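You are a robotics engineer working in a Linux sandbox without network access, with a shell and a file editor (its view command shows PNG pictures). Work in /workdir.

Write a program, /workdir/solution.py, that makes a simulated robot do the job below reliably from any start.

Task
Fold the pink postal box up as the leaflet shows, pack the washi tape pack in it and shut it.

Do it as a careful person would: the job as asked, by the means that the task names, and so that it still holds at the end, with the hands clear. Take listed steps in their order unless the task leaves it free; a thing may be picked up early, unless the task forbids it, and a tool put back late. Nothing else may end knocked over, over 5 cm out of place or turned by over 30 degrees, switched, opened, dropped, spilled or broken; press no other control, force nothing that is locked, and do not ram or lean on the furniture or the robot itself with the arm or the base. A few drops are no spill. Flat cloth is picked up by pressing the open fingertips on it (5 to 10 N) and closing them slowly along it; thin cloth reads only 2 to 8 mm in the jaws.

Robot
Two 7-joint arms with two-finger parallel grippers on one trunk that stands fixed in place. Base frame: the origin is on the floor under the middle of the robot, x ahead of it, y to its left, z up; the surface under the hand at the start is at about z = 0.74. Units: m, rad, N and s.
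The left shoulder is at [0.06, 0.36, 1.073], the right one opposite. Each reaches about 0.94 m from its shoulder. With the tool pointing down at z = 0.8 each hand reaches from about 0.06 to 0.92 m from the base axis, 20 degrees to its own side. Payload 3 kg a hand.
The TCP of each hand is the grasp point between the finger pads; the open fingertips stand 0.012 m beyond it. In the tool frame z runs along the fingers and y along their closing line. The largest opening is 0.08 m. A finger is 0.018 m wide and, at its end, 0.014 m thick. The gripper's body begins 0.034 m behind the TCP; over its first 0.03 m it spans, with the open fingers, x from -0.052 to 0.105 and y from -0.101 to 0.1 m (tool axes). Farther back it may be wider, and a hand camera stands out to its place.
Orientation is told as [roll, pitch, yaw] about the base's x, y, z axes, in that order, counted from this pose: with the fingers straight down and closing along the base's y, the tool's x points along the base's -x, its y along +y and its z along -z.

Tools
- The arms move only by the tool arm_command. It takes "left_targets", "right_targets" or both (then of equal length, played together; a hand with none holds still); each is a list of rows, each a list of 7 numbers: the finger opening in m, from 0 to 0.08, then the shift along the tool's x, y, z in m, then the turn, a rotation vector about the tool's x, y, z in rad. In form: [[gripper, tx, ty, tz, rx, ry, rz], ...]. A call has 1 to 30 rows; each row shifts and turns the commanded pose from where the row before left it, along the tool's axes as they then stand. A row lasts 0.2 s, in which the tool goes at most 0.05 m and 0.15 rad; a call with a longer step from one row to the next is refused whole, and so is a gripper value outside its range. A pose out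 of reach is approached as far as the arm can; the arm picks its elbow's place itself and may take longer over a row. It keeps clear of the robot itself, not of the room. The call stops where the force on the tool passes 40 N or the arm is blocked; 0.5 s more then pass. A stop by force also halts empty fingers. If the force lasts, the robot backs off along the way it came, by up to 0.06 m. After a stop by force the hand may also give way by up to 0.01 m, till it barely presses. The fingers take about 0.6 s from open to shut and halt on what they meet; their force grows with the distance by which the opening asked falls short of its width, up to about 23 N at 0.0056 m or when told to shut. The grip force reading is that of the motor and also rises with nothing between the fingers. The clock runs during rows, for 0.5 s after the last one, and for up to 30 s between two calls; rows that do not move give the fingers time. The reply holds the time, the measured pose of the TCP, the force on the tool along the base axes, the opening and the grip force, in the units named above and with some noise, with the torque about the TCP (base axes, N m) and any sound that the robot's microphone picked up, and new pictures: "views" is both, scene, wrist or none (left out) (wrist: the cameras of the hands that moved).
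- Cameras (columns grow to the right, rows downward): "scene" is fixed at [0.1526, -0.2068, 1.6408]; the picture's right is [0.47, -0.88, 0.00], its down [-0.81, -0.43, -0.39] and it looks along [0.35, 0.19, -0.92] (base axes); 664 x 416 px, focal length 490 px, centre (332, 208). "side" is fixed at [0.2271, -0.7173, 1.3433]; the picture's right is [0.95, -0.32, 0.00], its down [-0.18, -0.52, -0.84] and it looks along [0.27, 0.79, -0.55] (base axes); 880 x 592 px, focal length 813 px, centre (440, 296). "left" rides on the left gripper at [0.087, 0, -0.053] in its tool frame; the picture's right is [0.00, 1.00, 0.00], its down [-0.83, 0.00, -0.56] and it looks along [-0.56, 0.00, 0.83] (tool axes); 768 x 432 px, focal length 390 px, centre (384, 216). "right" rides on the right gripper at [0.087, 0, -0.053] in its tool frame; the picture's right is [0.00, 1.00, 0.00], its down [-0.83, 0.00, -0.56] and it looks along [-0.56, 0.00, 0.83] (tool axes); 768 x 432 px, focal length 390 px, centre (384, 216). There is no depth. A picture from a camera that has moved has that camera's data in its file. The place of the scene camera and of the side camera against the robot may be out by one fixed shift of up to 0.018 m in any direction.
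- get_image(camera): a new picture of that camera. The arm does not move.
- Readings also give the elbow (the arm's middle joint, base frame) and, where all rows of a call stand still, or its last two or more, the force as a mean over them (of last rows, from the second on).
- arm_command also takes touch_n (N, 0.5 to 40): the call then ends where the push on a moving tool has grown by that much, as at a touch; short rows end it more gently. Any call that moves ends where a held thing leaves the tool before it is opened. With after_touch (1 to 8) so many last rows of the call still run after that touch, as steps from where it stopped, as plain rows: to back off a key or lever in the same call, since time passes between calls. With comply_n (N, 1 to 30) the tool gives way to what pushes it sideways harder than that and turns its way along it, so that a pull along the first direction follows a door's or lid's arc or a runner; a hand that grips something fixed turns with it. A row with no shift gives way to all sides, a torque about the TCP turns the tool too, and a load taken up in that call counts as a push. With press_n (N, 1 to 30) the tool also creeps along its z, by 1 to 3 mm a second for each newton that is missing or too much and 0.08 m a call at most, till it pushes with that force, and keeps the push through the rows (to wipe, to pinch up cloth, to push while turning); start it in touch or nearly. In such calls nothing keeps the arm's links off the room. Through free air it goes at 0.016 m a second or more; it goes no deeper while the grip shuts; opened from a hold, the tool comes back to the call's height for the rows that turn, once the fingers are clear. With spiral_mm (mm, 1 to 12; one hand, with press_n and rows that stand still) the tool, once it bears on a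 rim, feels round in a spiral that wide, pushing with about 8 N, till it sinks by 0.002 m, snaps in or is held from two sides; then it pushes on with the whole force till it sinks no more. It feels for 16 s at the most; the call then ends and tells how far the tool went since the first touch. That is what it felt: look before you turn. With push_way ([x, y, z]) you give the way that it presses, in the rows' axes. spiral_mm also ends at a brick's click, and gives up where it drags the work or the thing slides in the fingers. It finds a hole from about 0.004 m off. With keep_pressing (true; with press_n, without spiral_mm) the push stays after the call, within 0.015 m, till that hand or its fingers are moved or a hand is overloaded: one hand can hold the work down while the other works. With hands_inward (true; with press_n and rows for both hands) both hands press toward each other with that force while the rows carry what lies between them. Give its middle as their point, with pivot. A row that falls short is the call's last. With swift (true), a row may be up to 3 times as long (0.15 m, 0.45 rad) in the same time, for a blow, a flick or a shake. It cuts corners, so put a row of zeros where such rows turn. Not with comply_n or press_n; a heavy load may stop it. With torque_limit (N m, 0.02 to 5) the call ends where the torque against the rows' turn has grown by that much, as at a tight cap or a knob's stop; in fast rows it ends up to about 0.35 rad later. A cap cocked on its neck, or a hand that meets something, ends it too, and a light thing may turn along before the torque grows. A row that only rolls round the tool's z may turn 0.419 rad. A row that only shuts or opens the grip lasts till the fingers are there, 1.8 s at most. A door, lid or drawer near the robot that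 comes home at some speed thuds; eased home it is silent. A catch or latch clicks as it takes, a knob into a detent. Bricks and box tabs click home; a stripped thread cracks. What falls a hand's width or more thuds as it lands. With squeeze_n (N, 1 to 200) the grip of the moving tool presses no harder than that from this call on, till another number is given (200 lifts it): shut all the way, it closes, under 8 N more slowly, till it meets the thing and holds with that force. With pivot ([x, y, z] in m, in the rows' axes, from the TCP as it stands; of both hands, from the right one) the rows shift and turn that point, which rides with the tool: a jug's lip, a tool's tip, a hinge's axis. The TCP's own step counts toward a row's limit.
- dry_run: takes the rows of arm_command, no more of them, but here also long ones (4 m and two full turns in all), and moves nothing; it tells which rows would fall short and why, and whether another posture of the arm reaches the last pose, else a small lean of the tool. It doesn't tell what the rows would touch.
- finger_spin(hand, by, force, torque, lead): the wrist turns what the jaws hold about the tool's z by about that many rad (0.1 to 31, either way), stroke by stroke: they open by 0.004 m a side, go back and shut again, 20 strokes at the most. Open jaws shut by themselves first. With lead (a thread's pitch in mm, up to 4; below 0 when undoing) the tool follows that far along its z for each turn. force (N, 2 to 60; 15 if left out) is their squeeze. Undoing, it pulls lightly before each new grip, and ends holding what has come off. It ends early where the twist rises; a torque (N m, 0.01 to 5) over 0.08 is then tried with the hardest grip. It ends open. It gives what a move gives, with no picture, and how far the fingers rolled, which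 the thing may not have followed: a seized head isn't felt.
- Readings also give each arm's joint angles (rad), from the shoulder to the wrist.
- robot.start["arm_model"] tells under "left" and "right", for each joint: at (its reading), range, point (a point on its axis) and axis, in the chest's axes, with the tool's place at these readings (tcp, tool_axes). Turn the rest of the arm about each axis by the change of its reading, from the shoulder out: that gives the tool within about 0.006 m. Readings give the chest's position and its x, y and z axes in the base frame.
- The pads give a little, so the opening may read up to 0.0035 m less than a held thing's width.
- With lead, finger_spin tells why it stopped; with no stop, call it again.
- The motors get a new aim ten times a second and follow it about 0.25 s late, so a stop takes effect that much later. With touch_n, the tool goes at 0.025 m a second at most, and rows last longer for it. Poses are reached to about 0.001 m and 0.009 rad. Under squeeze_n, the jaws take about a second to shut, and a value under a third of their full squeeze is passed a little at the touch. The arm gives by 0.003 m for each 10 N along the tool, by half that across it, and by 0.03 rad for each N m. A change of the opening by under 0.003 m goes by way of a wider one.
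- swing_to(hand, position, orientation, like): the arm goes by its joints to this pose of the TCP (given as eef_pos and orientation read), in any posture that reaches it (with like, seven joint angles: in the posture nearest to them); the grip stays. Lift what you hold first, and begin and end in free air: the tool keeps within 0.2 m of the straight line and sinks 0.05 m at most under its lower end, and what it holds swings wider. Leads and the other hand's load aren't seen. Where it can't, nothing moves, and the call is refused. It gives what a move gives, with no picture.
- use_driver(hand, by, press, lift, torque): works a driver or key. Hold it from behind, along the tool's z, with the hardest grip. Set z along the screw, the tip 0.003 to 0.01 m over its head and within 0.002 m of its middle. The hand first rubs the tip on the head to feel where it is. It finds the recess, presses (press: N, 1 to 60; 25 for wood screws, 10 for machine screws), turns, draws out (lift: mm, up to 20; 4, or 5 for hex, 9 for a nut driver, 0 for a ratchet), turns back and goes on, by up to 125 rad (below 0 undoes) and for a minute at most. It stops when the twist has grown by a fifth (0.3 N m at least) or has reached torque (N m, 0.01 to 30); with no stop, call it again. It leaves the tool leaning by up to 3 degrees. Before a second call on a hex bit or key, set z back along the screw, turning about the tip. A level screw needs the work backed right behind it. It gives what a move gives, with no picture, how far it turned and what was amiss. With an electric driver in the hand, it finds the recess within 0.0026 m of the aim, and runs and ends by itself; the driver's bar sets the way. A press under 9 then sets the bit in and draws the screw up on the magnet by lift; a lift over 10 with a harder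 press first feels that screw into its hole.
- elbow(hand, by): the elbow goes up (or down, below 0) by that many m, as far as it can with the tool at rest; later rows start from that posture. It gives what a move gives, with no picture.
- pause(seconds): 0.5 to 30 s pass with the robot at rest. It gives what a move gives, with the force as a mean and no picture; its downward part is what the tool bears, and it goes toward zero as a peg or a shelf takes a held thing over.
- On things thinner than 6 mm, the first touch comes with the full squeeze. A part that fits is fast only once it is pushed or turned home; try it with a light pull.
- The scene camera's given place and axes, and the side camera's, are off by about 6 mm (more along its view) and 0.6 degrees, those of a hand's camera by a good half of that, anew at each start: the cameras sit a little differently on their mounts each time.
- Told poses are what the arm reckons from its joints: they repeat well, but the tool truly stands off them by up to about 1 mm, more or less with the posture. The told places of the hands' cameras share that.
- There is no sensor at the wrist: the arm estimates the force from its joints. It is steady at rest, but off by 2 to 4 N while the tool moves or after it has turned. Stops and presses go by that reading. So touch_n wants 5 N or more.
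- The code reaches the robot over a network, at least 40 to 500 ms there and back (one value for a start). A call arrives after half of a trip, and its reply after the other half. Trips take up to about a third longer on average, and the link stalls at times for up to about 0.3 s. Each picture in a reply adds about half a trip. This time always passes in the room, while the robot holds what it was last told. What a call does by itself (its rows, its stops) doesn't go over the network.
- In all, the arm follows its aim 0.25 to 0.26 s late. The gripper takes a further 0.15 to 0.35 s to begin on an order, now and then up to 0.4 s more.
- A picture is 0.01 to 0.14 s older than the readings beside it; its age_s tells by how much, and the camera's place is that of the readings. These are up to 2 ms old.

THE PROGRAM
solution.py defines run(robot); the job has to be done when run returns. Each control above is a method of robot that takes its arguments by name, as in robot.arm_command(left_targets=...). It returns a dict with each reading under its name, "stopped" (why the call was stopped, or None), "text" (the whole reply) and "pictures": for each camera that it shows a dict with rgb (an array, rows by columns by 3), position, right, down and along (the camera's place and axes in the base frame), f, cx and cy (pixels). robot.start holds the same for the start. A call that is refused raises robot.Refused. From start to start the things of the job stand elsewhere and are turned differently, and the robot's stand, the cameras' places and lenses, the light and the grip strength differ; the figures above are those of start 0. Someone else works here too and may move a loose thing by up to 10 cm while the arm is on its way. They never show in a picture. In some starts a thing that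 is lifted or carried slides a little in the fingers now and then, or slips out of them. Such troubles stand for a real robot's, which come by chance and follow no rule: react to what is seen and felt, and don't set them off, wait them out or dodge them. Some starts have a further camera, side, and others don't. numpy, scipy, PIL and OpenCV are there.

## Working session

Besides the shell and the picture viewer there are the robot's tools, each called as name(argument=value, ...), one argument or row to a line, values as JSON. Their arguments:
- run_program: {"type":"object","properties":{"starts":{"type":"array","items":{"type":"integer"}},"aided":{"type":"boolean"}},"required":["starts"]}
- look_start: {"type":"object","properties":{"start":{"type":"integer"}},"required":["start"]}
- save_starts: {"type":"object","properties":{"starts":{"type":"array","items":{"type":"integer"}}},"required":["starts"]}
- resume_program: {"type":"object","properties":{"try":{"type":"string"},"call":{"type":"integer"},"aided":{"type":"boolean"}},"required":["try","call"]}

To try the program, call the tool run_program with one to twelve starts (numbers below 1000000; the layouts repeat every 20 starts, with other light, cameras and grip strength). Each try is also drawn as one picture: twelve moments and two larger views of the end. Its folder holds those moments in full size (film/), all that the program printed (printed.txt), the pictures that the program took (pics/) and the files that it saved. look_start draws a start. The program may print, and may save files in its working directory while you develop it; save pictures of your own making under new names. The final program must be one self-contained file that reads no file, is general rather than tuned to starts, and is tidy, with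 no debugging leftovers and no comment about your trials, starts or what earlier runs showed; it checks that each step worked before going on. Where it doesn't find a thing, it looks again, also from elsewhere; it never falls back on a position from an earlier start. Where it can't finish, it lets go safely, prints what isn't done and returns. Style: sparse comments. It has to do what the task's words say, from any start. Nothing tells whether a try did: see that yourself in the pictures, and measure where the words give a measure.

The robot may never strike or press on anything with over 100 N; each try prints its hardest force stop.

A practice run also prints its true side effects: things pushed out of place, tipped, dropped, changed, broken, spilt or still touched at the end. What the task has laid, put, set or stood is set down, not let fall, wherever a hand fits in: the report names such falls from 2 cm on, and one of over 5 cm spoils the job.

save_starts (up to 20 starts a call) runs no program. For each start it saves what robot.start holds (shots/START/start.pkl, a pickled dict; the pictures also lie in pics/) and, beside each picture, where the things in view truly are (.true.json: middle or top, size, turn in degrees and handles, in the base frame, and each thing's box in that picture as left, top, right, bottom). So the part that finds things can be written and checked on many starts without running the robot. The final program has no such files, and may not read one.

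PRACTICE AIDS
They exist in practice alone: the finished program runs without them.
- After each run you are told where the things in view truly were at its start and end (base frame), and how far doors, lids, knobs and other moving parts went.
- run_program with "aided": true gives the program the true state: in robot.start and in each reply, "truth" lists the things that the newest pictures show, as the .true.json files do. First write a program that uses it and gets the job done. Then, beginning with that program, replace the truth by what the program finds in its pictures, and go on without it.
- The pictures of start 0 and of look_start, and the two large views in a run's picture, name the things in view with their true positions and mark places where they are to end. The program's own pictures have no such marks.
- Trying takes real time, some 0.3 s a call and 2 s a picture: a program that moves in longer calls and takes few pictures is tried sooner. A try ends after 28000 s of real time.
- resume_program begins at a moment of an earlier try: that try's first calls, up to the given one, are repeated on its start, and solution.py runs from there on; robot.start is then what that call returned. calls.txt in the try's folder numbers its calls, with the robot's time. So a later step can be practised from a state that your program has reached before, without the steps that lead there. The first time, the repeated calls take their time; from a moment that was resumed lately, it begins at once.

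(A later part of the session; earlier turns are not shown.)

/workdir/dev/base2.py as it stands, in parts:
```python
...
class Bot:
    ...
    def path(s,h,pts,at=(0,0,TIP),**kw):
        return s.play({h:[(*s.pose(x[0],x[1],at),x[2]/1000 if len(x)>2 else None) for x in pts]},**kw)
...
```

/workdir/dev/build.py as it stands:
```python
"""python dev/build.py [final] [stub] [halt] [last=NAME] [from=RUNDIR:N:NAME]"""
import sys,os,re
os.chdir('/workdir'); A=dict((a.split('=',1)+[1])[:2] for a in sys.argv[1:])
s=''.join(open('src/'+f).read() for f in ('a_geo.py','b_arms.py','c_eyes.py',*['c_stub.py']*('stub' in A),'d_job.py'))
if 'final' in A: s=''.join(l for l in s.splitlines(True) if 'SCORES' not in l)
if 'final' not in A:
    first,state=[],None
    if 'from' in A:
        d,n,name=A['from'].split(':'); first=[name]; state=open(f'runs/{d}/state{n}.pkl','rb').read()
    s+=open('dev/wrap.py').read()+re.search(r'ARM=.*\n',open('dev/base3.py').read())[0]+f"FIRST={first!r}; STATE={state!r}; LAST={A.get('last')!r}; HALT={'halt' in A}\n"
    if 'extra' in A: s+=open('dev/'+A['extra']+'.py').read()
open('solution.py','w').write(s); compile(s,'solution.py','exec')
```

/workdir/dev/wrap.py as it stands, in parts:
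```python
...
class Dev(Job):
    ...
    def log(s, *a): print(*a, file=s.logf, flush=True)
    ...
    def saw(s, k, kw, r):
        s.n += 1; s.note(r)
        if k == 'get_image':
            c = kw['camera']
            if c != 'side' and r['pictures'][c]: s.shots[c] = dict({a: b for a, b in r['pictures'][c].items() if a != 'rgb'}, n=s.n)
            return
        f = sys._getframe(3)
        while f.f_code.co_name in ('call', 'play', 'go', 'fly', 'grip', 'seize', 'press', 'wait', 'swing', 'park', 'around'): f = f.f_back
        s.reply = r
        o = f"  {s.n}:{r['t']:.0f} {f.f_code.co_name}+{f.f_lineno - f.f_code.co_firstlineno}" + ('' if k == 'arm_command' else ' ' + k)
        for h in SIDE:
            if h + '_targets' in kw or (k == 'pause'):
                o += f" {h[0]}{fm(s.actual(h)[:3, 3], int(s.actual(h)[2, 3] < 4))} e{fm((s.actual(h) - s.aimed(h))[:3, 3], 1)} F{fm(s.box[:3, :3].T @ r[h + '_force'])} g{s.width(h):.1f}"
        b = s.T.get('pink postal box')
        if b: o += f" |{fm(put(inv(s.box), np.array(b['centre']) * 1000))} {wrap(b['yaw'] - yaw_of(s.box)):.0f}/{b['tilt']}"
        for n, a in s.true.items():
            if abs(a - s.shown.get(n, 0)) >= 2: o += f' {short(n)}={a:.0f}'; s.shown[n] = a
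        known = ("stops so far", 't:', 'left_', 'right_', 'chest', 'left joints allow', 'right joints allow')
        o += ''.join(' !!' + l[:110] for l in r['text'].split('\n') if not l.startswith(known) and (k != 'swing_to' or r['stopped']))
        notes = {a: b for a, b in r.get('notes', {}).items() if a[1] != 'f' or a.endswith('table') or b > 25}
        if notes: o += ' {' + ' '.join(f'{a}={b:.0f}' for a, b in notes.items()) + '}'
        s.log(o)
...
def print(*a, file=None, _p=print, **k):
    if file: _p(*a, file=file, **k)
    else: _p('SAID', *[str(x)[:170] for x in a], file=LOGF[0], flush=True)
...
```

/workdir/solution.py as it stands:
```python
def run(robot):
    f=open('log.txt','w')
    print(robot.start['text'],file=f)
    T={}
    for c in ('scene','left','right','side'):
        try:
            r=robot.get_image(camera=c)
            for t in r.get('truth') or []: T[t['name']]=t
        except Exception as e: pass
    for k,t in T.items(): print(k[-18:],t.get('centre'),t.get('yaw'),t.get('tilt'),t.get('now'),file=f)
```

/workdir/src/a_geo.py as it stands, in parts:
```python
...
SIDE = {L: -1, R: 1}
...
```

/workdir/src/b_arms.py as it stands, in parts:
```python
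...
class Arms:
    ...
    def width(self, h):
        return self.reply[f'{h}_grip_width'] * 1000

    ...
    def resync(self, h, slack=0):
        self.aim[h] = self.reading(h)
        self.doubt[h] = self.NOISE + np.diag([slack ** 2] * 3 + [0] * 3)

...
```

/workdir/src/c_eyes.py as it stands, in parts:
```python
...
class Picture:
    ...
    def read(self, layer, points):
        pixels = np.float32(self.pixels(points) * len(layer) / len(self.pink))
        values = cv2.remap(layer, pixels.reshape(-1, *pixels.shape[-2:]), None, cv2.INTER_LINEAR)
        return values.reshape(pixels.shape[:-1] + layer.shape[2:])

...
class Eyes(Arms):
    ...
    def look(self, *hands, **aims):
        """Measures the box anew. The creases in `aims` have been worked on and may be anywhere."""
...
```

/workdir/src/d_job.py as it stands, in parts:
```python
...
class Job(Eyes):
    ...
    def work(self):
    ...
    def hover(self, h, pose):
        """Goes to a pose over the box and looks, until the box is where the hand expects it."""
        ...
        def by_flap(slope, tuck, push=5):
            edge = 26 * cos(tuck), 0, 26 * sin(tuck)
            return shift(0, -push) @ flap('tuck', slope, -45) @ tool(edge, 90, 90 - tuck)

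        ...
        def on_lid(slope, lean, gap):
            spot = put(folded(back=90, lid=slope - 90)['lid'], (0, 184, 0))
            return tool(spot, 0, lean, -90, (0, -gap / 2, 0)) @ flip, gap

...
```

View /workdir/pics/m1.png

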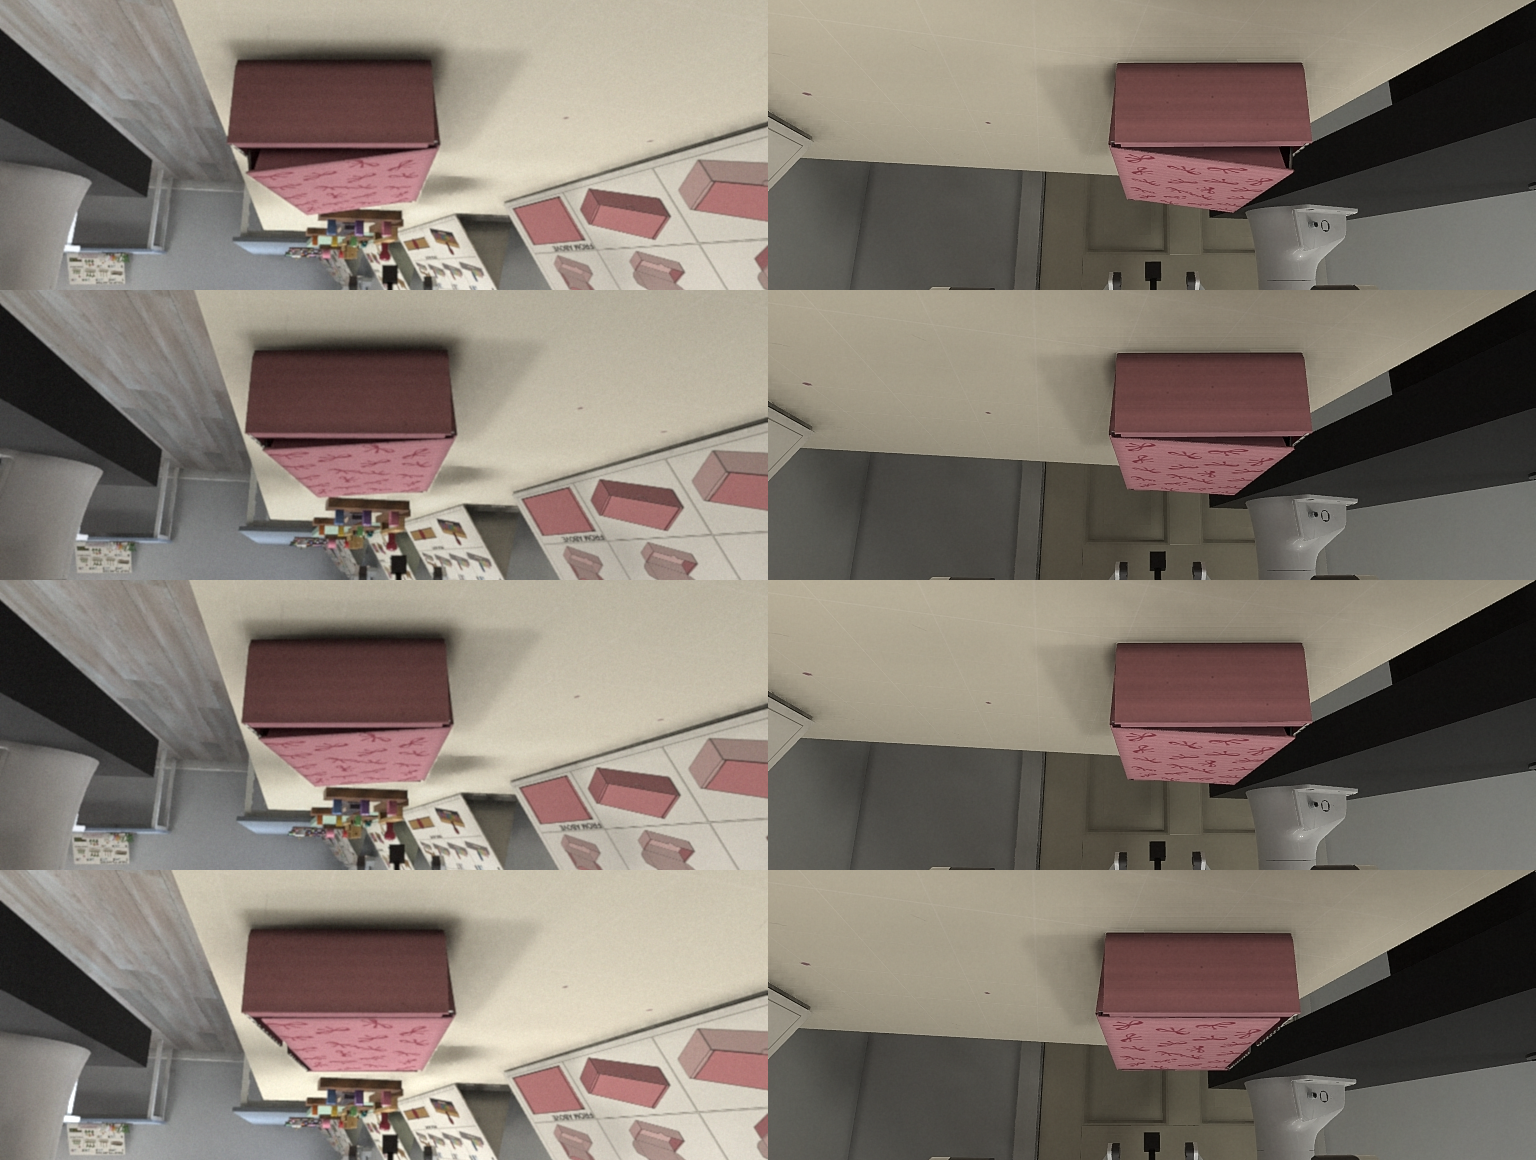

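```bash
cd /workdir && grep -n "STEP" runs/099_start101/log.txt | tail -3 | cut -c1-80; sed -n '/STEP folding the tuck/,$p' runs/099_start101/log.txt | cut -c1-170; grep -c . runs/099_start101/calls.txt
```

```text
266:STEP packing the washi tape 321 {'box': [430.4, -138.8, -88.8], 'edge': 326,
287:STEP folding the tuck flap and the lid up 348 {'box': [429.9, -139.4, -88.7]
316:STEP shutting the lid 381 {'box': [437.2, -76.6, -75.4], 'edge': 326, 'end':
STEP folding the tuck flap and the lid up 348 {'box': [429.9, -139.4, -88.7], 'edge': 326, 'end': 129, 'holder': None, 'locked': {'left', 'right'}}
  349:591 view+11 swing_to |[0 -1 1] -0/0
  350:595 hover+3 swing_to |[0 -1 1] -0/0
  353 LOOK 0.97 moved[0.5 0.2 0.2] ERR[1.0 1.0 0.5]
  354:599 hold+6 r[88 -34 32] e[0.0 -0.6 -0.2] F[-1 2 0] g39.8 |[-1 -1 1] -0/0
  355:600 hold+7 r[89 -34 32] e[0.3 -0.2 -0.2] F[-2 3 0] g6.1 |[0 -1 1] -0/0
  356:602 carry+4 r[30 -4 33] e[-0.1 0.0 0.7] F[-1 1 2] g6.1 |[-64 7 1] 14/0
  357:604 view+11 swing_to |[-1 -2 1] 0/0
  359 LOOK 0.98 moved[0.2 0.0 0.7] ERR[0.7 2.0 0.7]
  360:608 raise_lid+11 swing_to |[-1 -2 1] -1/0
  361:609 raise_lid+12 l[-45 189 75] e[0.5 -0.5 1.4] F[-3 1 2] g63.9 |[-1 -2 1] -1/0
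  362:612 raise_lid+13 l[-46 139 151] e[-0.7 0.0 0.0] F[-4 0 0] g12.2 |[-1 -2 1] -1/0 lid=-35
  363:614 raise_lid+15 l[-46 139 151] e[-0.7 -0.2 -0.2] F[-4 -1 2] g1.4 |[-1 -2 1] -1/0 tuck=10
  364:616 raise_lid+16 l[-45 152 110] e[-0.1 0.0 0.2] F[-2 -1 2] g1.4 |[0 -1 1] -1/0 lid=-65 tuck=80
  365:617 raise_lid+17 l[-47 140 112] e[-2.0 4.0 1.7] F[-5 6 5] g1.4 |[0 -4 1] 0/0 lid=-71 back=92
  366:619 raise_lid+18 l[-45 131 101] e[-0.1 0.0 0.7] F[-2 -1 1] g1.4 |[0 -1 1] -1/0 lid=-68 back=88 tuck=122
  367:622 raise_lid+19 pause l[-45 131 101] e[-0.4 0.0 0.7] F[-2 0 1] g1.4 r[88 -34 32] e[0.2 0.3 0.1] F[-1 1 0] g6.5 |[0 -1 1] -1/0
  368:624 raise_lid+20 l[-45 4 166] e[-0.4 -0.3 1.1] F[-3 0 3] g1.4 |[-1 -2 1] -1/0 lid=18 tuck=38
  369:633 raise_lid+21 pause l[-45 4 166] e[-0.4 -0.2 1.1] F[-3 -1 3] g1.4 r[88 -34 32] e[0.5 0.2 0.0] F[2 1 0] g6.5 |[0 -1 1] -1/0
  370:634 raise_lid+22 l[-46 41 170] e[-0.6 0.4 0.8] F[-1 -1 3] g1.4 |[0 -1 1] -1/0 lid=-3 tuck=58
  371:636 raise_lid+23 l[-46 40 169] e[-0.6 0.2 -0.1] F[-2 -2 0] g30.3 |[0 -1 1] -1/0
  372:637 raise_lid+24 l[-145 9 214] e[0.2 0.4 0.3] F[-2 1 0] g30.3 |[0 -1 1] -1/0
  373:638 release+3 r[88 -34 32] e[0.3 0.3 0.2] F[-1 -1 -1] g30.3 |[0 -1 1] -1/0
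  374:640 rise+3 r[88 -35 162] e[0.5 -0.4 -0.1] F[-2 1 -1] g30.3 |[0 -1 1] -1/0
  375:646 view+8 swing_to |[0 -1 1] -1/0
  376:647 view+9 r[189 20 126] e[-0.6 0.2 0.6] F[-1 0 -2] g79.6 |[0 -1 1] -1/0
  377:651 view+8 swing_to |[0 -1 1] -1/0
  378:654 view+9 l[-191 20 124] e[-1.6 -0.1 -0.6] F[-1 -1 2] g79.6 |[0 -1 1] -1/0
  381 LOOK 0.97 moved[0.7 0.9 -1.1] back=88 lid=-3 tuck=63 ERR[1.1 2.0 -0.4]
STEP shutting the lid 381 {'box': [437.2, -76.6, -75.4], 'edge': 326, 'end': 129, 'holder': None, 'locked': {'left', 'right'}}
  382:659 rise+3 l[-191 16 259] e[0.5 -0.1 -0.5] F[-1 1 1] g79.6 |[-1 -2 1] 0/0
  383:663 hover+3 swing_to |[-1 -2 1] 0/0
  386 LOOK 0.96 moved[0.9 -0.5 0.1] ERR[2.0 1.5 -0.3]
  387:665 shut_lid+18 l[0 64 168] e[-0.3 -0.3 0.3] F[-4 -1 1] g38.1 |[-2 -2 1] 0/0
  388:667 shut_lid+19 l[1 45 137] e[0.8 -0.6 1.1] F[-4 -1 5] g19.4 |[-2 -2 1] 0/0 lid=3 tuck=129
  389:670 shut_lid+21 l[0 -32 67] e[0.0 -0.3 0.6] F[-2 -1 2] g19.7 |[-3 3 1] 0/0 lid=76 tuck=120
  390:673 shut_lid+23 l[0 -57 49] e[-0.3 0.0 0.4] F[-3 0 2] g55.8 |[-2 -3 1] -3/0 lid=92 tuck=88
  391:678 shut_lid+29 pause l[0 -57 49] e[-0.3 -0.3 0.3] F[-4 0 1] g55.8 r[188 23 125] e[0.3 -0.2 -0.3] F[0 -3 -2] g79.6 |[-2 -3 1] -3/0
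  392:680 shut_lid+30 l[0 -57 178] e[-0.5 0.0 -0.7] F[-3 0 1] g55.8 |[-2 -3 1] -3/0
  393:684 view+8 swing_to |[-2 -3 1] -3/0
  394:686 view+9 l[-191 21 125] e[-1.3 0.7 0.4] F[-1 0 3] g79.9 |[-2 -3 1] -3/0
  395:687 view+9 r[188 23 125] e[0.4 -0.2 0.0] F[-1 -3 -1] g79.6 |[-2 -3 1] -3/0
  398 LOOK 1.00 moved[-0.9 -1.0 -2.5] lid=90 tuck=90 ERR[1.3 1.6 0.2]
DONE
398
```

```bash
cd /workdir && cat > dev/exp.sh <<'E'
# usage: exp.sh FROM 'sed-expr'
cd /workdir; python dev/build.py "from=$1"; sed -i "$2" solution.py; python -c "compile(open('solution.py').read(),'s','exec')"
E
sh dev/exp.sh 099_start101:381:shutting 's/tuck=132/tuck=142/; s/(132 - tuck)/(142 - tuck)/; s/for _ in range(10):/for _ in range(2):/'; grep -n "142" solution.py | cut -c1-140 | head
```

```text
1184:        self.go(L, *[by_flap(slope, 142 - slope) for slope in np.linspace(26, 106, 11)])
1186:        self.go(L, *[by_flap(slope, 142 - slope) for slope in (99, 92, 86)])
1192:        def astride(slope, tuck=142, radius=22):
1210:            self.go(h, *[astride(slope + 4 * t, tuck + (142 - tuck) * t, 27 - 5 * t) for t in np.linspace(0, 1, 7)])
```

resume_program(
  try="099_start101",
  call=381,
  aided=true,
)

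```text
start 101: the program ran to its end; ended at 684 s after 17 calls; force stops 1, the hardest at 40 N; side effects: none; picture: runs/101_start101/film.png
truly, at the start (base frame, m): pink postal box middle [0.486, -0.123, 0.741], turned -97.0 degrees; washi tape pack middle [0.45, 0.088, 0.751], turned 9.0 degrees; pink postal box inside top [0.49, -0.124, 0.742], turned -97.0 degrees; pink postal box right lid wing middle [0.629, -0.241, 0.741], turned to 0.0 degrees (shut 90.0, open 0.0); pink postal box right back ear middle [0.548, -0.243, 0.741], turned to 0.0 degrees (shut 90.0, open 0.0); pink postal box right inner wall middle [0.466, -0.289, 0.741], turned to 0.0 degrees (shut 90.0, open 0.0); pink postal box right wall top middle [0.469, -0.264, 0.741], turned to 0.0 degrees (shut 90.0, open 0.0); pink postal box right outer wall middle [0.472, -0.237, 0.741], turned to -0.0 degrees (shut 90.0, open 0.0); pink postal box left inner wall middle [0.506, 0.043, 0.741], turned to -0.0 degrees (shut 90.0, open 0.0); pink postal box lid middle [0.639, -0.141, 0.741], turned to -0.0 degrees (shut 90.0, open 0.0); letter peg middle [0.58, -0.55, 0.767], turned -90.0 degrees; leaflet middle [0.834, -0.165, 0.873], turned -90.0 degrees; pink postal box back wall middle [0.563, -0.132, 0.741], turned to -0.0 degrees (shut 90.0, open 0.0); pink postal box tuck flap middle [0.711, -0.15, 0.741], turned to -0.0 degrees (shut 90.0, open 0.0); pink postal box left wall top middle [0.503, 0.017, 0.741], turned to -0.0 degrees (shut 90.0, open 0.0); letter peg middle [0.525, -0.55, 0.767], turned -90.0 degrees
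truly, at the end (base frame, m): pink postal box middle [0.432, -0.077, 0.741], turned -77.0 degrees; washi tape pack middle [0.433, -0.076, 0.752], turned -78.0 degrees; pink postal box inside top [0.436, -0.076, 0.742], turned -77.0 degrees; pink postal box left wall top middle [0.412, 0.01, 0.789], turned to 86.7 degrees (shut 90.0, open 0.0); pink postal box right wall top middle [0.452, -0.163, 0.789], turned to 90.3 degrees (shut 90.0, open 0.0); pink postal box left outer wall middle [0.411, 0.012, 0.765], turned to 89.4 degrees (shut 90.0, open 0.0); pink postal box left back ear middle [0.441, 0.016, 0.763], turned to 89.5 degrees (shut 90.0, open 0.0); pink postal box right back ear middle [0.481, -0.157, 0.763], turned to 89.5 degrees (shut 90.0, open 0.0); pink postal box left lid wing middle [0.412, 0.002, 0.772], turned to 94.8 degrees (shut 90.0, open 0.0); pink postal box right outer wall middle [0.452, -0.166, 0.765], turned to 89.5 degrees (shut 90.0, open 0.0); pink postal box left inner wall middle [0.412, 0.007, 0.766], turned to 92.4 degrees (shut 90.0, open 0.0); pink postal box right lid wing middle [0.448, -0.156, 0.772], turned to 94.8 degrees (shut 90.0, open 0.0); pink postal box right inner wall middle [0.451, -0.161, 0.765], turned to 89.7 degrees (shut 90.0, open 0.0); pink postal box left front ear middle [0.382, 0.003, 0.764], turned to 89.5 degrees (shut 90.0, open 0.0); pink postal box right front ear middle [0.422, -0.17, 0.764], turned to 89.5 degrees (shut 90.0, open 0.0); pink postal box lid middle [0.432, -0.077, 0.789], turned to 89.0 degrees (shut 90.0, open 0.0)
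truly, parts that move: pink postal box right lid wing turns from 90 (shut) to 0 (open) degrees: 0 at the start, -1 to 162.5 on the way, 94.8 at the end; pink postal box right back ear turns from 90 (shut) to 0 (open) degrees: 0 at the start, -33.4 to 147.9 on the way, 89.5 at the end; pink postal box right inner wall turns from 90 (shut) to 0 (open) degrees: 0 at the start, 0 to 108.3 on the way, 89.7 at the end; pink postal box right wall top turns from 90 (shut) to 0 (open) degrees: 0 at the start, 0 to 93.3 on the way, 90.3 at the end; pink postal box right outer wall turns from 90 (shut) to 0 (open) degrees: -0 at the start, -0 to 90.5 on the way, 89.5 at the end; pink postal box left inner wall turns from 90 (shut) to 0 (open) degrees: -0 at the start, -0 to 117.2 on the way, 92.4 at the end; pink postal box lid turns from 90 (shut) to 0 (open) degrees: -0 at the start, -111.3 to 89 on the way, 89 at the end; pink postal box back wall turns from 90 (shut) to 0 (open) degrees: -0 at the start, -0 to 153.7 on the way, 90.7 at the end
```

```bash
cd /workdir && cut -c1-170 runs/101_start101/log.txt | grep -v "view+\|rise+\|hover+" | sed 's/ r\[[^|]*|/ |/'
```

```text
STEP shutting the lid 381 {'box': [437.2, -76.6, -75.4], 'edge': 326, 'end': 129, 'holder': None, 'locked': {'right', 'left'}}
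  386 LOOK 0.94 moved[0.5 1.1 0.2] tuck=57 ERR[2.1 1.0 -0.3] lid=-2(-5)
  387:662 shut_lid+18 l[0 64 167] e[-0.1 0.1 0.0] F[-3 -1 2] g37.7 |[-2 -1 1] 0/0
  388:665 shut_lid+19 l[0 47 135] e[0.3 -0.2 1.2] F[-4 -1 6] g16.7 |[-1 -6 1] 0/0 tuck=139
  389:668 shut_lid+21 l[0 -29 68] e[0.2 0.8 0.4] F[-2 -1 3] g17.0 |[-2 0 1] 0/0 lid=72 tuck=142
  390:670 shut_lid+23 l[0 -57 49] e[-0.1 0.2 0.1] F[-4 1 5] g55.8 |[-1 -6 1] -2/0 lid=89 tuck=91
  391:676 shut_lid+29 pause l[0 -57 48] e[-0.2 0.3 -0.1] F[-3 1 3] g55.8 |[-1 -6 1] -2/0
  392:677 shut_lid+30 l[-1 -56 179] e[-0.5 0.9 0.1] F[-1 0 1] g55.8 |[-1 -6 1] -2/0
  398 LOOK 1.00 moved[-0.8 -5.3 -1.9] lid=96 tuck=107 ERR[0.7 1.0 -0.1] lid=96(89) tuck=107(90)
DONE
```

```bash
cd /workdir && cat > dev/rs.py <<'E'

def run(robot):
    job = Dev(robot)
    vars(job).update(pickle.loads(STATE))
    for h in SIDE: job.resync(h); job.opening[h] = min(80, job.width(h))
    job.look(L, R, lid=-4, tuck=60, back=89)
    try: job.work(); job.log('DONE')
    except SystemExit: pass
    except Unfinished as e: job.log('UNFINISHED', str(e)[:60])
    job.log({k: job.true[k] for k in ('back', 'lid', 'tuck', 'left wing', 'right wing')})
E
cat > dev/exp.sh <<'E'
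# usage: exp.sh FROM 'sed-expr' [extra]
cd /workdir; python dev/build.py "from=$1" $3; sed -i "$2" solution.py; python -c "compile(open('solution.py').read(),'s','exec')"
E
cat > dev/show.sh <<'E'
cd /workdir; cut -c1-190 $(ls -d runs/* | tail -1)/log.txt | grep -v "view+\|rise+\|hover+\|^STEP" | sed 's/\( l\[.*\) r\[[^|]*|/\1 |/'
E
sh dev/exp.sh 099_start101:381:shutting 's/tuck=132/tuck=144/; s/(132 - tuck)/(144 - tuck)/; s/for _ in range(10):/for _ in range(2):/' extra=rs
```

```text
(no output)
```

resume_program(
  try="087_start101",
  call=371,
  aided=true,
)

```text
start 101: the program ran to its end; ended at 731 s after 34 calls; force stops 0; side effects: none; picture: runs/102_start101/film.png
truly, at the start (base frame, m): pink postal box middle [0.486, -0.123, 0.741], turned -97.0 degrees; washi tape pack middle [0.45, 0.088, 0.751], turned 9.0 degrees; pink postal box inside top [0.49, -0.124, 0.742], turned -97.0 degrees; pink postal box right lid wing middle [0.629, -0.241, 0.741], turned to 0.0 degrees (shut 90.0, open 0.0); pink postal box right back ear middle [0.548, -0.243, 0.741], turned to 0.0 degrees (shut 90.0, open 0.0); pink postal box right inner wall middle [0.466, -0.289, 0.741], turned to 0.0 degrees (shut 90.0, open 0.0); pink postal box right wall top middle [0.469, -0.264, 0.741], turned to 0.0 degrees (shut 90.0, open 0.0); pink postal box right outer wall middle [0.472, -0.237, 0.741], turned to -0.0 degrees (shut 90.0, open 0.0); pink postal box left inner wall middle [0.506, 0.043, 0.741], turned to -0.0 degrees (shut 90.0, open 0.0); pink postal box lid middle [0.639, -0.141, 0.741], turned to -0.0 degrees (shut 90.0, open 0.0); letter peg middle [0.58, -0.55, 0.767], turned -90.0 degrees; leaflet middle [0.834, -0.165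, 0.873], turned -90.0 degrees; pink postal box back wall middle [0.563, -0.132, 0.741], turned to -0.0 degrees (shut 90.0, open 0.0); pink postal box tuck flap middle [0.711, -0.15, 0.741], turned to -0.0 degrees (shut 90.0, open 0.0); pink postal box left wall top middle [0.503, 0.017, 0.741], turned to -0.0 degrees (shut 90.0, open 0.0); letter peg middle [0.525, -0.55, 0.767], turned -90.0 degrees
truly, at the end (base frame, m): pink postal box middle [0.421, -0.078, 0.741], turned -76.0 degrees; washi tape pack middle [0.423, -0.076, 0.752], turned -76.0 degrees; pink postal box inside top [0.425, -0.077, 0.742], turned -76.0 degrees; pink postal box left wall top middle [0.4, 0.009, 0.789], turned to 87.8 degrees (shut 90.0, open 0.0); pink postal box right wall top middle [0.442, -0.164, 0.789], turned to 88.9 degrees (shut 90.0, open 0.0); pink postal box left lid wing middle [0.404, 0.002, 0.779], turned to 92.9 degrees (shut 90.0, open 0.0); pink postal box left back ear middle [0.432, 0.016, 0.766], turned to 89.4 degrees (shut 90.0, open 0.0); pink postal box left outer wall middle [0.4, 0.011, 0.765], turned to 89.4 degrees (shut 90.0, open 0.0); pink postal box right back ear middle [0.474, -0.156, 0.766], turned to 89.4 degrees (shut 90.0, open 0.0); pink postal box right lid wing middle [0.442, -0.156, 0.779], turned to 94.8 degrees (shut 90.0, open 0.0); pink postal box left inner wall middle [0.401, 0.006, 0.766], turned to 91.3 degrees (shut 90.0, open 0.0); pink postal box right outer wall middle [0.443, -0.166, 0.765], turned to 89.4 degrees (shut 90.0, open 0.0); pink postal box right inner wall middle [0.441, -0.161, 0.766], turned to 90.2 degrees (shut 90.0, open 0.0); pink postal box left front ear middle [0.371, 0.001, 0.764], turned to 89.5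 degrees (shut 90.0, open 0.0); pink postal box right front ear middle [0.412, -0.171, 0.764], turned to 89.5 degrees (shut 90.0, open 0.0); pink postal box lid middle [0.427, -0.076, 0.796], turned to 87.9 degrees (shut 90.0, open 0.0)
truly, parts that move: pink postal box right lid wing turns from 90 (shut) to 0 (open) degrees: 0 at the start, -1.4 to 162.1 on the way, 94.8 at the end; pink postal box right back ear turns from 90 (shut) to 0 (open) degrees: 0 at the start, -30.3 to 149.7 on the way, 89.4 at the end; pink postal box right inner wall turns from 90 (shut) to 0 (open) degrees: 0 at the start, 0 to 107.4 on the way, 90.2 at the end; pink postal box right wall top turns from 90 (shut) to 0 (open) degrees: 0 at the start, 0 to 92.7 on the way, 88.9 at the end; pink postal box right outer wall turns from 90 (shut) to 0 (open) degrees: -0 at the start, -0 to 90.5 on the way, 89.4 at the end; pink postal box left inner wall turns from 90 (shut) to 0 (open) degrees: -0 at the start, -0 to 112.7 on the way, 91.3 at the end; pink postal box lid turns from 90 (shut) to 0 (open) degrees: -0 at the start, -110.9 to 96 on the way, 87.9 at the end; pink postal box back wall turns from 90 (shut) to 0 (open) degrees: -0 at the start, -0 to 153.1 on the way, 84.1 at the end
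```

```bash
cd /workdir && sh dev/show.sh
```

```text
  384 LOOK 0.94 moved[-2.0 -3.2 0.5] tuck=67 ERR[0.1 2.7 0.0]
  389 LOOK 0.98 moved[1.4 -1.3 0.2] ERR[1.6 1.4 0.2]
  390:658 shut_lid+18 l[0 70 165] e[-0.1 0.2 0.2] F[-5 1 4] g40.1 |[-2 -1 1] -0/0
  391:660 shut_lid+19 l[1 52 134] e[0.5 0.0 1.0] F[-3 1 8] g16.0 |[-3 -5 1] -0/0 lid=2 tuck=141
  392:663 shut_lid+21 l[0 -29 68] e[-0.1 -0.5 0.4] F[-3 -1 5] g16.3 |[-3 -3 1] -0/0 lid=79 tuck=138
  393:666 shut_lid+23 l[0 -57 48] e[-0.4 0.0 -0.3] F[-3 1 5] g55.8 |[-2 -12 1] -1/0 lid=96 tuck=83
  394:671 shut_lid+29 pause l[0 -57 48] e[-0.3 0.1 0.0] F[-4 0 4] g55.8 |[-2 -12 1] -1/0
  395:673 shut_lid+30 l[-1 -57 179] e[-0.7 0.4 0.2] F[-4 1 3] g55.8 |[-2 -12 1] -1/0 lid=85 tuck=91
  401 LOOK 0.97 moved[-0.5 -8.0 -1.7] lid=81 tuck=103 ERR[1.7 3.6 -0.4] lid=81(85) tuck=103(91)
SAID shutting the lid: not done yet
  405 LOOK 0.98 moved[-0.5 -0.5 -0.1] ERR[1.2 3.1 -0.6] lid=82(85) tuck=102(91)
  406:690 shut_lid+27 l[0 -52 77] e[0.4 -0.4 0.2] F[-3 0 4] g55.8 |[-1 -3 1] 1/0
  407:692 shut_lid+28 l[0 -56 48] e[0.2 0.7 0.6] F[-2 -1 4] g55.8 |[-1 -3 1] 1/0 lid=96 tuck=83
  408:722 shut_lid+29 pause l[0 -56 48] e[0.2 0.6 0.7] F[-4 -1 5] g55.8 |[-1 -3 1] 1/0
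  409:724 shut_lid+30 l[-1 -56 178] e[-0.5 1.3 0.6] F[-5 0 4] g55.8 |[-1 -3 1] 1/0 lid=88 tuck=89
  415 LOOK 0.98 moved[0.4 0.3 0.2] ERR[1.6 3.4 -0.4] lid=84(88) tuck=105(89)
SAID shutting the lid: not done yet
UNFINISHED shutting the lid
{'back': 84.1, 'lid': 87.9, 'tuck': 89.4, 'left wing': 92.9, 'right wing': 94.8}
```

```bash
cd /workdir && cat > dev/bk.py <<'E'
import glob,re,sys
for d in sorted(glob.glob('runs/*')):
    if int(d[5:8])<int(sys.argv[1]): continue
    try: t=open(d+'/log.txt').read()
    except Exception: continue
    if 'raise_lid' not in t or '|[' not in t: continue
    out=[]
    for l in t.splitlines():
        if 'LOOK' in l or '|[' not in l: continue
        m=re.search(r' back=(\d+)',l)
        if m:
            f=l.split()[1]
            if f.startswith('fold_back') or f.startswith('pleat'): out=[]
            out.append(f.replace('fold_','').replace('raise_lid','RL')+':'+m[1])
    print(d[5:],' '.join(out))
E
python dev/bk.py 78
```

```text
078_start47 back+36:84 carry+4:81 ear+15:79 side+25:82 side+32:84 RL+17:92
079_start43 back+37:83 hold+7:81 ear+14:79 ear+15:82 ear+17:80 side+25:82 side+25:86 RL+17:92 RL+18:89
079_start48 back+37:84 hold+7:82 ear+17:80 ear+15:82 find_pack+3:80 side+25:83 RL+17:92
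079_start51 back+37:84 hold+7:80 ear+17:78 ear+15:82 ear+16:79 side+25:81 side+32:84 RL+13:87 RL+16:84 RL+17:92 RL+18:89
080_start45 back+37:84 hold+7:82 ear+16:78 ear+15:82 find_pack+3:80 side+28:82 side+25:85 RL+17:92 RL+18:90
080_start50 back+37:84 view+11:81 carry+4:79 hold+7:77 ear+15:80 side+31:83 side+25:86 RL+17:92 RL+18:89
080_start54 back+37:84 carry+4:80 ear+15:83 ear+17:80 side+28:82 side+33:84 RL+17:92 RL+18:88
080_start57 back+37:85 view+11:83 ear+16:80 hold+7:78 ear+15:81 side+31:83 RL+17:92 RL+18:88
080_start78 back+37:84 hold+7:82 ear+14:80 ear+15:82 ear+17:80 side+28:83 side+25:86 RL+17:92 RL+18:89
086_start60 back+54:85 carry+4:82 ear+17:80 ear+15:82 ear+17:80 side+28:82 side+25:86 RL+17:92 RL+18:87
086_start62 back+54:85 hold+7:83 ear+17:80 find_pack+3:78 side+25:80 side+32:84 RL+17:92 RL+18:90
086_start64 back+54:84 hold+7:82 ear+14:80 ear+15:83 ear+17:81 side+28:83 side+25:86 RL+17:92 RL+18:88
086_start66 back+54:85 carry+4:82 ear+15:80 ear+15:82 ear+17:80 side+28:83 side+25:87 RL+16:84 RL+17:92 RL+18:87
086_start69 back+54:85 view+11:83 carry+4:80 ear+15:84 ear+17:81 hold+7:79 side+25:82 side+25:84 RL+17:92 RL+18:89
086_start72 back+54:84 hold+7:82 ear+13:80 ear+15:82 view+11:79 find_pack+3:77 ear+15:80 find_pack+3:78 side+28:80 side+32:84 RL+17:92 RL+18:89
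086_start73 back+54:85 carry+4:82 ear+15:80 side+25:82 side+25:85 RL+17:92 RL+18:89
086_start75 back+54:85 carry+4:81 ear+15:79 ear+15:82 ear+16:77 side+25:81 side+32:83 side+25:85 RL+17:92 RL+18:88
086_start76 back+54:84 hold+7:81 ear+15:79 ear+15:81 ear+15:79 side+28:81 side+32:84 RL+17:92
086_start79 back+54:84 hold+7:81 ear+14:79 ear+15:81 side+18:79 side+25:83 side+25:85 RL+17:92
099_start101 back+54:84 hold+7:82 ear+15:79 find_pack+3:77 ear+16:81 ear+16:79 side+37:81 side+41:84 RL+17:92 RL+18:88
```

```bash
cd /workdir && sed -n 326,352p runs/087_start101/calls.txt | tr '\n' ';'; sed -i 's/    job.look(L, R, lid=-4, tuck=60, back=89)/    if FIRST[0].startswith("shut"): job.look(L, R, lid=-4, tuck=60, back=89)/' dev/rs.py; sed -i 's/if abs(a - s.shown.get(n, 0)) >= 2:/if abs(a - s.shown.get(n, 0)) >= (1 if n == "back" and len(s.locked) > 1 else 2):/' dev/wrap.py
```

```text
326 567.4 s get_image;327 567.6 s get_image;328 571.1 s arm_command;329 571.2 s get_image;330 571.5 s get_image;331 571.8 s get_image;332 572.0 s get_image;333 575.8 s arm_command;334 577.1 s arm_command;335 578.7 s arm_command;336 580.1 s arm_command;337 580.3 s get_image;338 580.5 s get_image;339 583.5 s swing_to;340 587.9 s swing_to;341 588.1 s get_image;342 588.3 s get_image;343 588.5 s get_image;344 591.3 s arm_command;345 592.8 s arm_command;346 594.6 s arm_command;347 597.5 s swing_to;348 597.6 s get_image;349 597.9 s get_image;350 601.1 s swing_to;351 602.4 s arm_command;352 605.2 s arm_command;
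```

```bash
cd /workdir && sh dev/exp.sh "099_start101:348:folding the tuck" 's/for _ in range(10):/for _ in range(2):/' extra=rs
```

```text
(no output)
```

resume_program(
  try="087_start101",
  call=338,
  aided=true,
)

```text
start 101: the program ran to its end; ended at 678 s after 50 calls; force stops 0; side effects: none; picture: runs/103_start101/film.png
truly, at the start (base frame, m): pink postal box middle [0.486, -0.123, 0.741], turned -97.0 degrees; washi tape pack middle [0.45, 0.088, 0.751], turned 9.0 degrees; pink postal box inside top [0.49, -0.124, 0.742], turned -97.0 degrees; pink postal box right lid wing middle [0.629, -0.241, 0.741], turned to 0.0 degrees (shut 90.0, open 0.0); pink postal box right back ear middle [0.548, -0.243, 0.741], turned to 0.0 degrees (shut 90.0, open 0.0); pink postal box right inner wall middle [0.466, -0.289, 0.741], turned to 0.0 degrees (shut 90.0, open 0.0); pink postal box right wall top middle [0.469, -0.264, 0.741], turned to 0.0 degrees (shut 90.0, open 0.0); pink postal box right outer wall middle [0.472, -0.237, 0.741], turned to -0.0 degrees (shut 90.0, open 0.0); pink postal box left inner wall middle [0.506, 0.043, 0.741], turned to -0.0 degrees (shut 90.0, open 0.0); pink postal box lid middle [0.639, -0.141, 0.741], turned to -0.0 degrees (shut 90.0, open 0.0); letter peg middle [0.58, -0.55, 0.767], turned -90.0 degrees; leaflet middle [0.834, -0.165, 0.873], turned -90.0 degrees; pink postal box back wall middle [0.563, -0.132, 0.741], turned to -0.0 degrees (shut 90.0, open 0.0); pink postal box tuck flap middle [0.711, -0.15, 0.741], turned to -0.0 degrees (shut 90.0, open 0.0); pink postal box left wall top middle [0.503, 0.017, 0.741], turned to -0.0 degrees (shut 90.0, open 0.0); letter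 peg middle [0.525, -0.55, 0.767], turned -90.0 degrees
truly, at the end (base frame, m): pink postal box middle [0.437, -0.076, 0.741], turned -76.0 degrees; washi tape pack middle [0.437, -0.075, 0.752], turned -75.0 degrees; pink postal box inside top [0.44, -0.075, 0.742], turned -76.0 degrees; pink postal box left wall top middle [0.415, 0.01, 0.789], turned to 87.8 degrees (shut 90.0, open 0.0); pink postal box right wall top middle [0.458, -0.162, 0.789], turned to 90.1 degrees (shut 90.0, open 0.0); pink postal box left outer wall middle [0.415, 0.012, 0.765], turned to 89.4 degrees (shut 90.0, open 0.0); pink postal box right back ear middle [0.489, -0.154, 0.765], turned to 89.4 degrees (shut 90.0, open 0.0); pink postal box right outer wall middle [0.459, -0.164, 0.765], turned to 89.4 degrees (shut 90.0, open 0.0); pink postal box left back ear middle [0.446, 0.018, 0.765], turned to 89.4 degrees (shut 90.0, open 0.0); pink postal box left lid wing middle [0.419, 0.004, 0.771], turned to 93.0 degrees (shut 90.0, open 0.0); pink postal box left inner wall middle [0.416, 0.007, 0.766], turned to 91.3 degrees (shut 90.0, open 0.0); pink postal box right lid wing middle [0.458, -0.154, 0.771], turned to 94.8 degrees (shut 90.0, open 0.0); pink postal box right inner wall middle [0.457, -0.16, 0.765], turned to 90.1 degrees (shut 90.0, open 0.0); pink postal box left front ear middle [0.386, 0.003, 0.763], turned to 89.5 degrees (shut 90.0, open 0.0); pink postal box right front ear middle [0.428, -0.169, 0.763], turned to 89.5 degrees (shut 90.0, open 0.0); pink postal box lid middle [0.44, -0.075, 0.789], turned to 93.5 degrees (shut 90.0, open 0.0)
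truly, parts that move: pink postal box right lid wing turns from 90 (shut) to 0 (open) degrees: 0 at the start, -1.4 to 162.1 on the way, 94.8 at the end; pink postal box right back ear turns from 90 (shut) to 0 (open) degrees: 0 at the start, -30.3 to 149.7 on the way, 89.4 at the end; pink postal box right inner wall turns from 90 (shut) to 0 (open) degrees: 0 at the start, 0 to 107.4 on the way, 90.1 at the end; pink postal box right wall top turns from 90 (shut) to 0 (open) degrees: 0 at the start, 0 to 92.7 on the way, 90.1 at the end; pink postal box right outer wall turns from 90 (shut) to 0 (open) degrees: -0 at the start, -0 to 90.5 on the way, 89.4 at the end; pink postal box left inner wall turns from 90 (shut) to 0 (open) degrees: -0 at the start, -0 to 112.7 on the way, 91.3 at the end; pink postal box lid turns from 90 (shut) to 0 (open) degrees: -0 at the start, -110.9 to 93.5 on the way, 93.5 at the end; pink postal box back wall turns from 90 (shut) to 0 (open) degrees: -0 at the start, -0 to 153.1 on the way, 86.5 at the end
```

```bash
cd /workdir && sh dev/show.sh
```

```text
  353 LOOK 0.98 moved[1.8 -0.2 -1.2] ERR[0.2 1.7 0.1]
  354:592 hold+6 r[87 -33 32] e[-1.0 -0.3 0.1] F[1 0 1] g39.8 |[0 -2 1] -0/0
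  355:593 hold+7 r[88 -33 32] e[0.2 0.1 -0.3] F[-2 -1 -1] g6.1 |[-1 -2 1] -0/0
  356:595 carry+4 r[28 -2 32] e[0.0 0.6 -0.2] F[-2 -2 0] g6.1 |[-66 4 1] 15/0
  359 LOOK 0.97 moved[-0.2 -0.1 0.9] ERR[1.3 1.6 0.9]
  360:601 raise_lid+11 swing_to |[-1 -2 1] -1/0
  361:602 raise_lid+12 l[-45 189 74] e[0.5 -0.3 0.6] F[-5 0 3] g63.9 |[-1 -2 1] -1/0
  362:606 raise_lid+13 l[-45 139 151] e[0.3 0.0 0.0] F[-5 1 4] g11.9 |[-1 -2 1] -1/0 lid=-35
  363:607 raise_lid+15 l[-44 139 151] e[0.7 0.7 0.0] F[-3 0 2] g1.4 |[-1 -2 1] -1/0 tuck=11
  364:609 raise_lid+16 l[-44 153 110] e[0.7 0.4 0.2] F[-2 -3 3] g1.4 |[-1 -2 1] -1/0 lid=-65 back=84 tuck=80
  365:611 raise_lid+17 l[-46 140 112] e[-1.3 3.9 1.9] F[-6 7 6] g1.4 |[-1 -5 1] 0/0 lid=-72 back=92
  366:612 raise_lid+18 l[-45 132 101] e[0.2 0.5 0.7] F[-2 0 4] g1.4 |[-1 -2 1] -1/0 lid=-67 back=86 tuck=122
  367:615 raise_lid+19 pause l[-45 132 101] e[0.4 0.4 0.3] F[-3 0 6] g1.4 |[0 -2 1] -1/0
  368:618 raise_lid+20 l[-45 4 166] e[-0.1 -0.4 1.0] F[-4 0 6] g1.4 |[0 -2 1] 0/0 lid=20 tuck=38
  369:627 raise_lid+21 pause l[-45 4 166] e[0.0 -0.3 0.9] F[-4 0 7] g1.4 |[0 -2 1] -1/0
  370:628 raise_lid+22 l[-44 40 170] e[0.6 -0.6 1.2] F[-6 0 7] g1.4 |[0 -2 1] -1/0 lid=-0 tuck=57
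  371:629 raise_lid+23 l[-44 41 169] e[0.6 0.3 0.0] F[-3 0 3] g30.3 |[-1 -2 1] -1/0
  372:631 raise_lid+24 l[-144 8 214] e[1.4 -0.4 -0.1] F[-1 0 4] g30.3 |[-1 -2 1] -1/0
  373:632 release+3 r[87 -34 32] e[0.0 0.4 -0.1] F[1 -1 1] g30.3 |[-1 -2 1] -1/0
  381 LOOK 0.94 moved[-0.4 0.1 -0.7] back=88 lid=-2 tuck=63 ERR[0.9 1.8 0.1]
  386 LOOK 0.94 moved[1.4 -0.6 0.1] tuck=60 ERR[2.3 1.1 0.2]
  387:656 shut_lid+18 l[1 63 167] e[1.2 -0.4 0.1] F[-3 0 6] g38.4 |[-2 -1 1] -0/0
  388:658 shut_lid+19 l[0 45 136] e[0.4 -0.1 0.5] F[-5 -1 8] g17.7 |[-2 -1 1] -0/0 lid=6 tuck=133
  389:662 shut_lid+21 l[1 -32 66] e[0.5 -0.1 -0.1] F[-2 1 5] g19.4 |[-1 4 1] -0/0 lid=78 tuck=114
  390:664 shut_lid+23 l[0 -57 48] e[0.2 0.3 -0.3] F[-4 -1 5] g55.8 |[-1 2 1] -1/0 lid=94 tuck=86
  391:670 shut_lid+29 pause l[0 -57 48] e[0.2 0.3 -0.3] F[-4 -2 4] g55.8 |[-1 2 1] -1/0
  392:671 shut_lid+30 l[0 -57 178] e[0.1 0.3 -0.1] F[-4 0 4] g55.8 |[-1 2 1] -1/0
  398 LOOK 0.98 moved[-0.7 3.3 -1.1] lid=90 tuck=99 ERR[-0.2 1.8 0.1] lid=90(94) tuck=99(86)
DONE
{'back': 86.5, 'lid': 93.5, 'tuck': 85.5, 'left wing': 93.0, 'right wing': 94.8}
```

```bash
cd /workdir && python - <<'E'
import sys; sys.path.insert(0,'dev'); from ed import *
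J("def by_flap(slope, tuck, push=5):","def by_flap(slope, tuck, push=9):")
J("""            self.hover(h, up(130) @ on_lid(slope, 3, 56)[0])
            self.fly(h, on_lid(slope - 8, 3, 56))
            self.go(h, on_lid(181, 3, 56), step=4)
""","""            # A lid that springs open lies too far back: pin it, and push the front wall under it.
            self.hover(h, up(130) @ on_lid(slope, 25, 46)[0])
            self.fly(h, on_lid(slope - 8, 25, 46))
            self.go(h, on_lid(183, 25, 46), step=4)
            self.go(h, *[on_lid(183, 25, gap) for gap in range(42, 28, -4)])
            self.go(h, *[on_lid(183, 25, gap) for gap in range(26, 13, -4)])
            self.go(h, on_lid(181, 25, 30))
""")
E
grep -n STEP runs/102_start101/log.txt; tail -2 runs/102_start101/calls.txt; ls runs/102_start101/*.pkl
cat >> dev/rs.py <<'E'
E
sed -i 's/if FIRST\[0\].startswith("shut"): job.look(L, R, lid=-4, tuck=60, back=89)/if FIRST[0].startswith("shut"): job.look(L, R, lid=LID0, tuck=60 + LID0 \/ 3, back=89)/' dev/rs.py; echo "LID0 = -4" >> dev/rs.py
sh dev/exp.sh "099_start101:381:shutting" 's/for _ in range(10):/for _ in range(1):/; s/^LID0 = -4/LID0 = 85/' extra=rs
```

```text
2:STEP shutting the lid 384 {'box': [433.7, -75.4, -75.0], 'edge': 326, 'end': 129, 'holder': None, 'locked': {'left', 'right'}}
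404 730.7 s get_image
405 731.0 s get_image
runs/102_start101/looks.pkl
runs/102_start101/state384.pkl
```

```bash
cd /workdir && sed -n 386,394p runs/102_start101/calls.txt | tr '\n' ';'
```

```text
386 676.8 s swing_to;387 678.4 s arm_command;388 679.5 s arm_command;389 679.6 s get_image;390 679.8 s get_image;391 680.1 s get_image;392 687.4 s swing_to;393 687.5 s get_image;394 687.8 s get_image;
```

resume_program(
  try="102_start101",
  call=391,
  aided=true,
)

```text
start 101: the program ran to its end; ended at 737 s after 20 calls; force stops 0; side effects: none; picture: runs/104_start101/film.png
truly, at the start (base frame, m): pink postal box middle [0.486, -0.123, 0.741], turned -97.0 degrees; washi tape pack middle [0.45, 0.088, 0.751], turned 9.0 degrees; pink postal box inside top [0.49, -0.124, 0.742], turned -97.0 degrees; pink postal box right lid wing middle [0.629, -0.241, 0.741], turned to 0.0 degrees (shut 90.0, open 0.0); pink postal box right back ear middle [0.548, -0.243, 0.741], turned to 0.0 degrees (shut 90.0, open 0.0); pink postal box right inner wall middle [0.466, -0.289, 0.741], turned to 0.0 degrees (shut 90.0, open 0.0); pink postal box right wall top middle [0.469, -0.264, 0.741], turned to 0.0 degrees (shut 90.0, open 0.0); pink postal box right outer wall middle [0.472, -0.237, 0.741], turned to -0.0 degrees (shut 90.0, open 0.0); pink postal box left inner wall middle [0.506, 0.043, 0.741], turned to -0.0 degrees (shut 90.0, open 0.0); pink postal box lid middle [0.639, -0.141, 0.741], turned to -0.0 degrees (shut 90.0, open 0.0); letter peg middle [0.58, -0.55, 0.767], turned -90.0 degrees; leaflet middle [0.834, -0.165, 0.873], turned -90.0 degrees; pink postal box back wall middle [0.563, -0.132, 0.741], turned to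 -0.0 degrees (shut 90.0, open 0.0); pink postal box tuck flap middle [0.711, -0.15, 0.741], turned to -0.0 degrees (shut 90.0, open 0.0); pink postal box left wall top middle [0.503, 0.017, 0.741], turned to -0.0 degrees (shut 90.0, open 0.0); letter peg middle [0.525, -0.55, 0.767], turned -90.0 degrees
truly, at the end (base frame, m): pink postal box inside top [0.433, -0.076, 0.742], turned -78.0 degrees; pink postal box left wall top middle [0.411, 0.01, 0.789], turned to 87.8 degrees (shut 90.0, open 0.0); pink postal box right wall top middle [0.448, -0.164, 0.789], turned to 88.9 degrees (shut 90.0, open 0.0); pink postal box left outer wall middle [0.411, 0.012, 0.765], turned to 89.4 degrees (shut 90.0, open 0.0); pink postal box left inner wall middle [0.412, 0.007, 0.766], turned to 91.3 degrees (shut 90.0, open 0.0); pink postal box right outer wall middle [0.448, -0.166, 0.765], turned to 89.4 degrees (shut 90.0, open 0.0); pink postal box right inner wall middle [0.447, -0.161, 0.766], turned to 90.2 degrees (shut 90.0, open 0.0); pink postal box right lid wing middle [0.446, -0.156, 0.769], turned to 94.8 degrees (shut 90.0, open 0.0); pink postal box lid middle [0.431, -0.077, 0.787], turned to 93.0 degrees (shut 90.0, open 0.0); pink postal box back wall middle [0.482, -0.066, 0.765], turned to 89.2 degrees (shut 90.0, open 0.0); pink postal box front wall middle [0.378, -0.088, 0.765], turned to 91.5 degrees (shut 90.0, open 0.0); letter peg middle [0.525, -0.55, 0.767], turned -90.0 degrees; letter peg middle [0.47, -0.55, 0.767], turned -90.0 degrees; letter rack middle [0.525, -0.55, 0.75], turned -90.0 degrees; letter peg middle [0.58, -0.55, 0.767], turned -90.0 degrees; leaflet middle [0.834, -0.165, 0.873], turned -90.0 degrees
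truly, parts that move: pink postal box right lid wing turns from 90 (shut) to 0 (open) degrees: 0 at the start, 0 to 94.8 on the way, 94.8 at the end; pink postal box right back ear turns from 90 (shut) to 0 (open) degrees: 0 at the start, 0 to 89.5 on the way, 89.5 at the end; pink postal box right inner wall turns from 90 (shut) to 0 (open) degrees: 0 at the start, 0 to 90.3 on the way, 90.2 at the end; pink postal box right wall top turns from 90 (shut) to 0 (open) degrees: 0 at the start, 0 to 89.3 on the way, 88.9 at the end; pink postal box right outer wall turns from 90 (shut) to 0 (open) degrees: -0 at the start, -0 to 89.4 on the way, 89.4 at the end; pink postal box left inner wall turns from 90 (shut) to 0 (open) degrees: -0 at the start, -0 to 91.3 on the way, 91.3 at the end; pink postal box lid turns from 90 (shut) to 0 (open) degrees: -0 at the start, -1.2 to 98.2 on the way, 93 at the end; pink postal box back wall turns from 90 (shut) to 0 (open) degrees: -0 at the start, -0 to 89.2 on the way, 89.2 at the end
```

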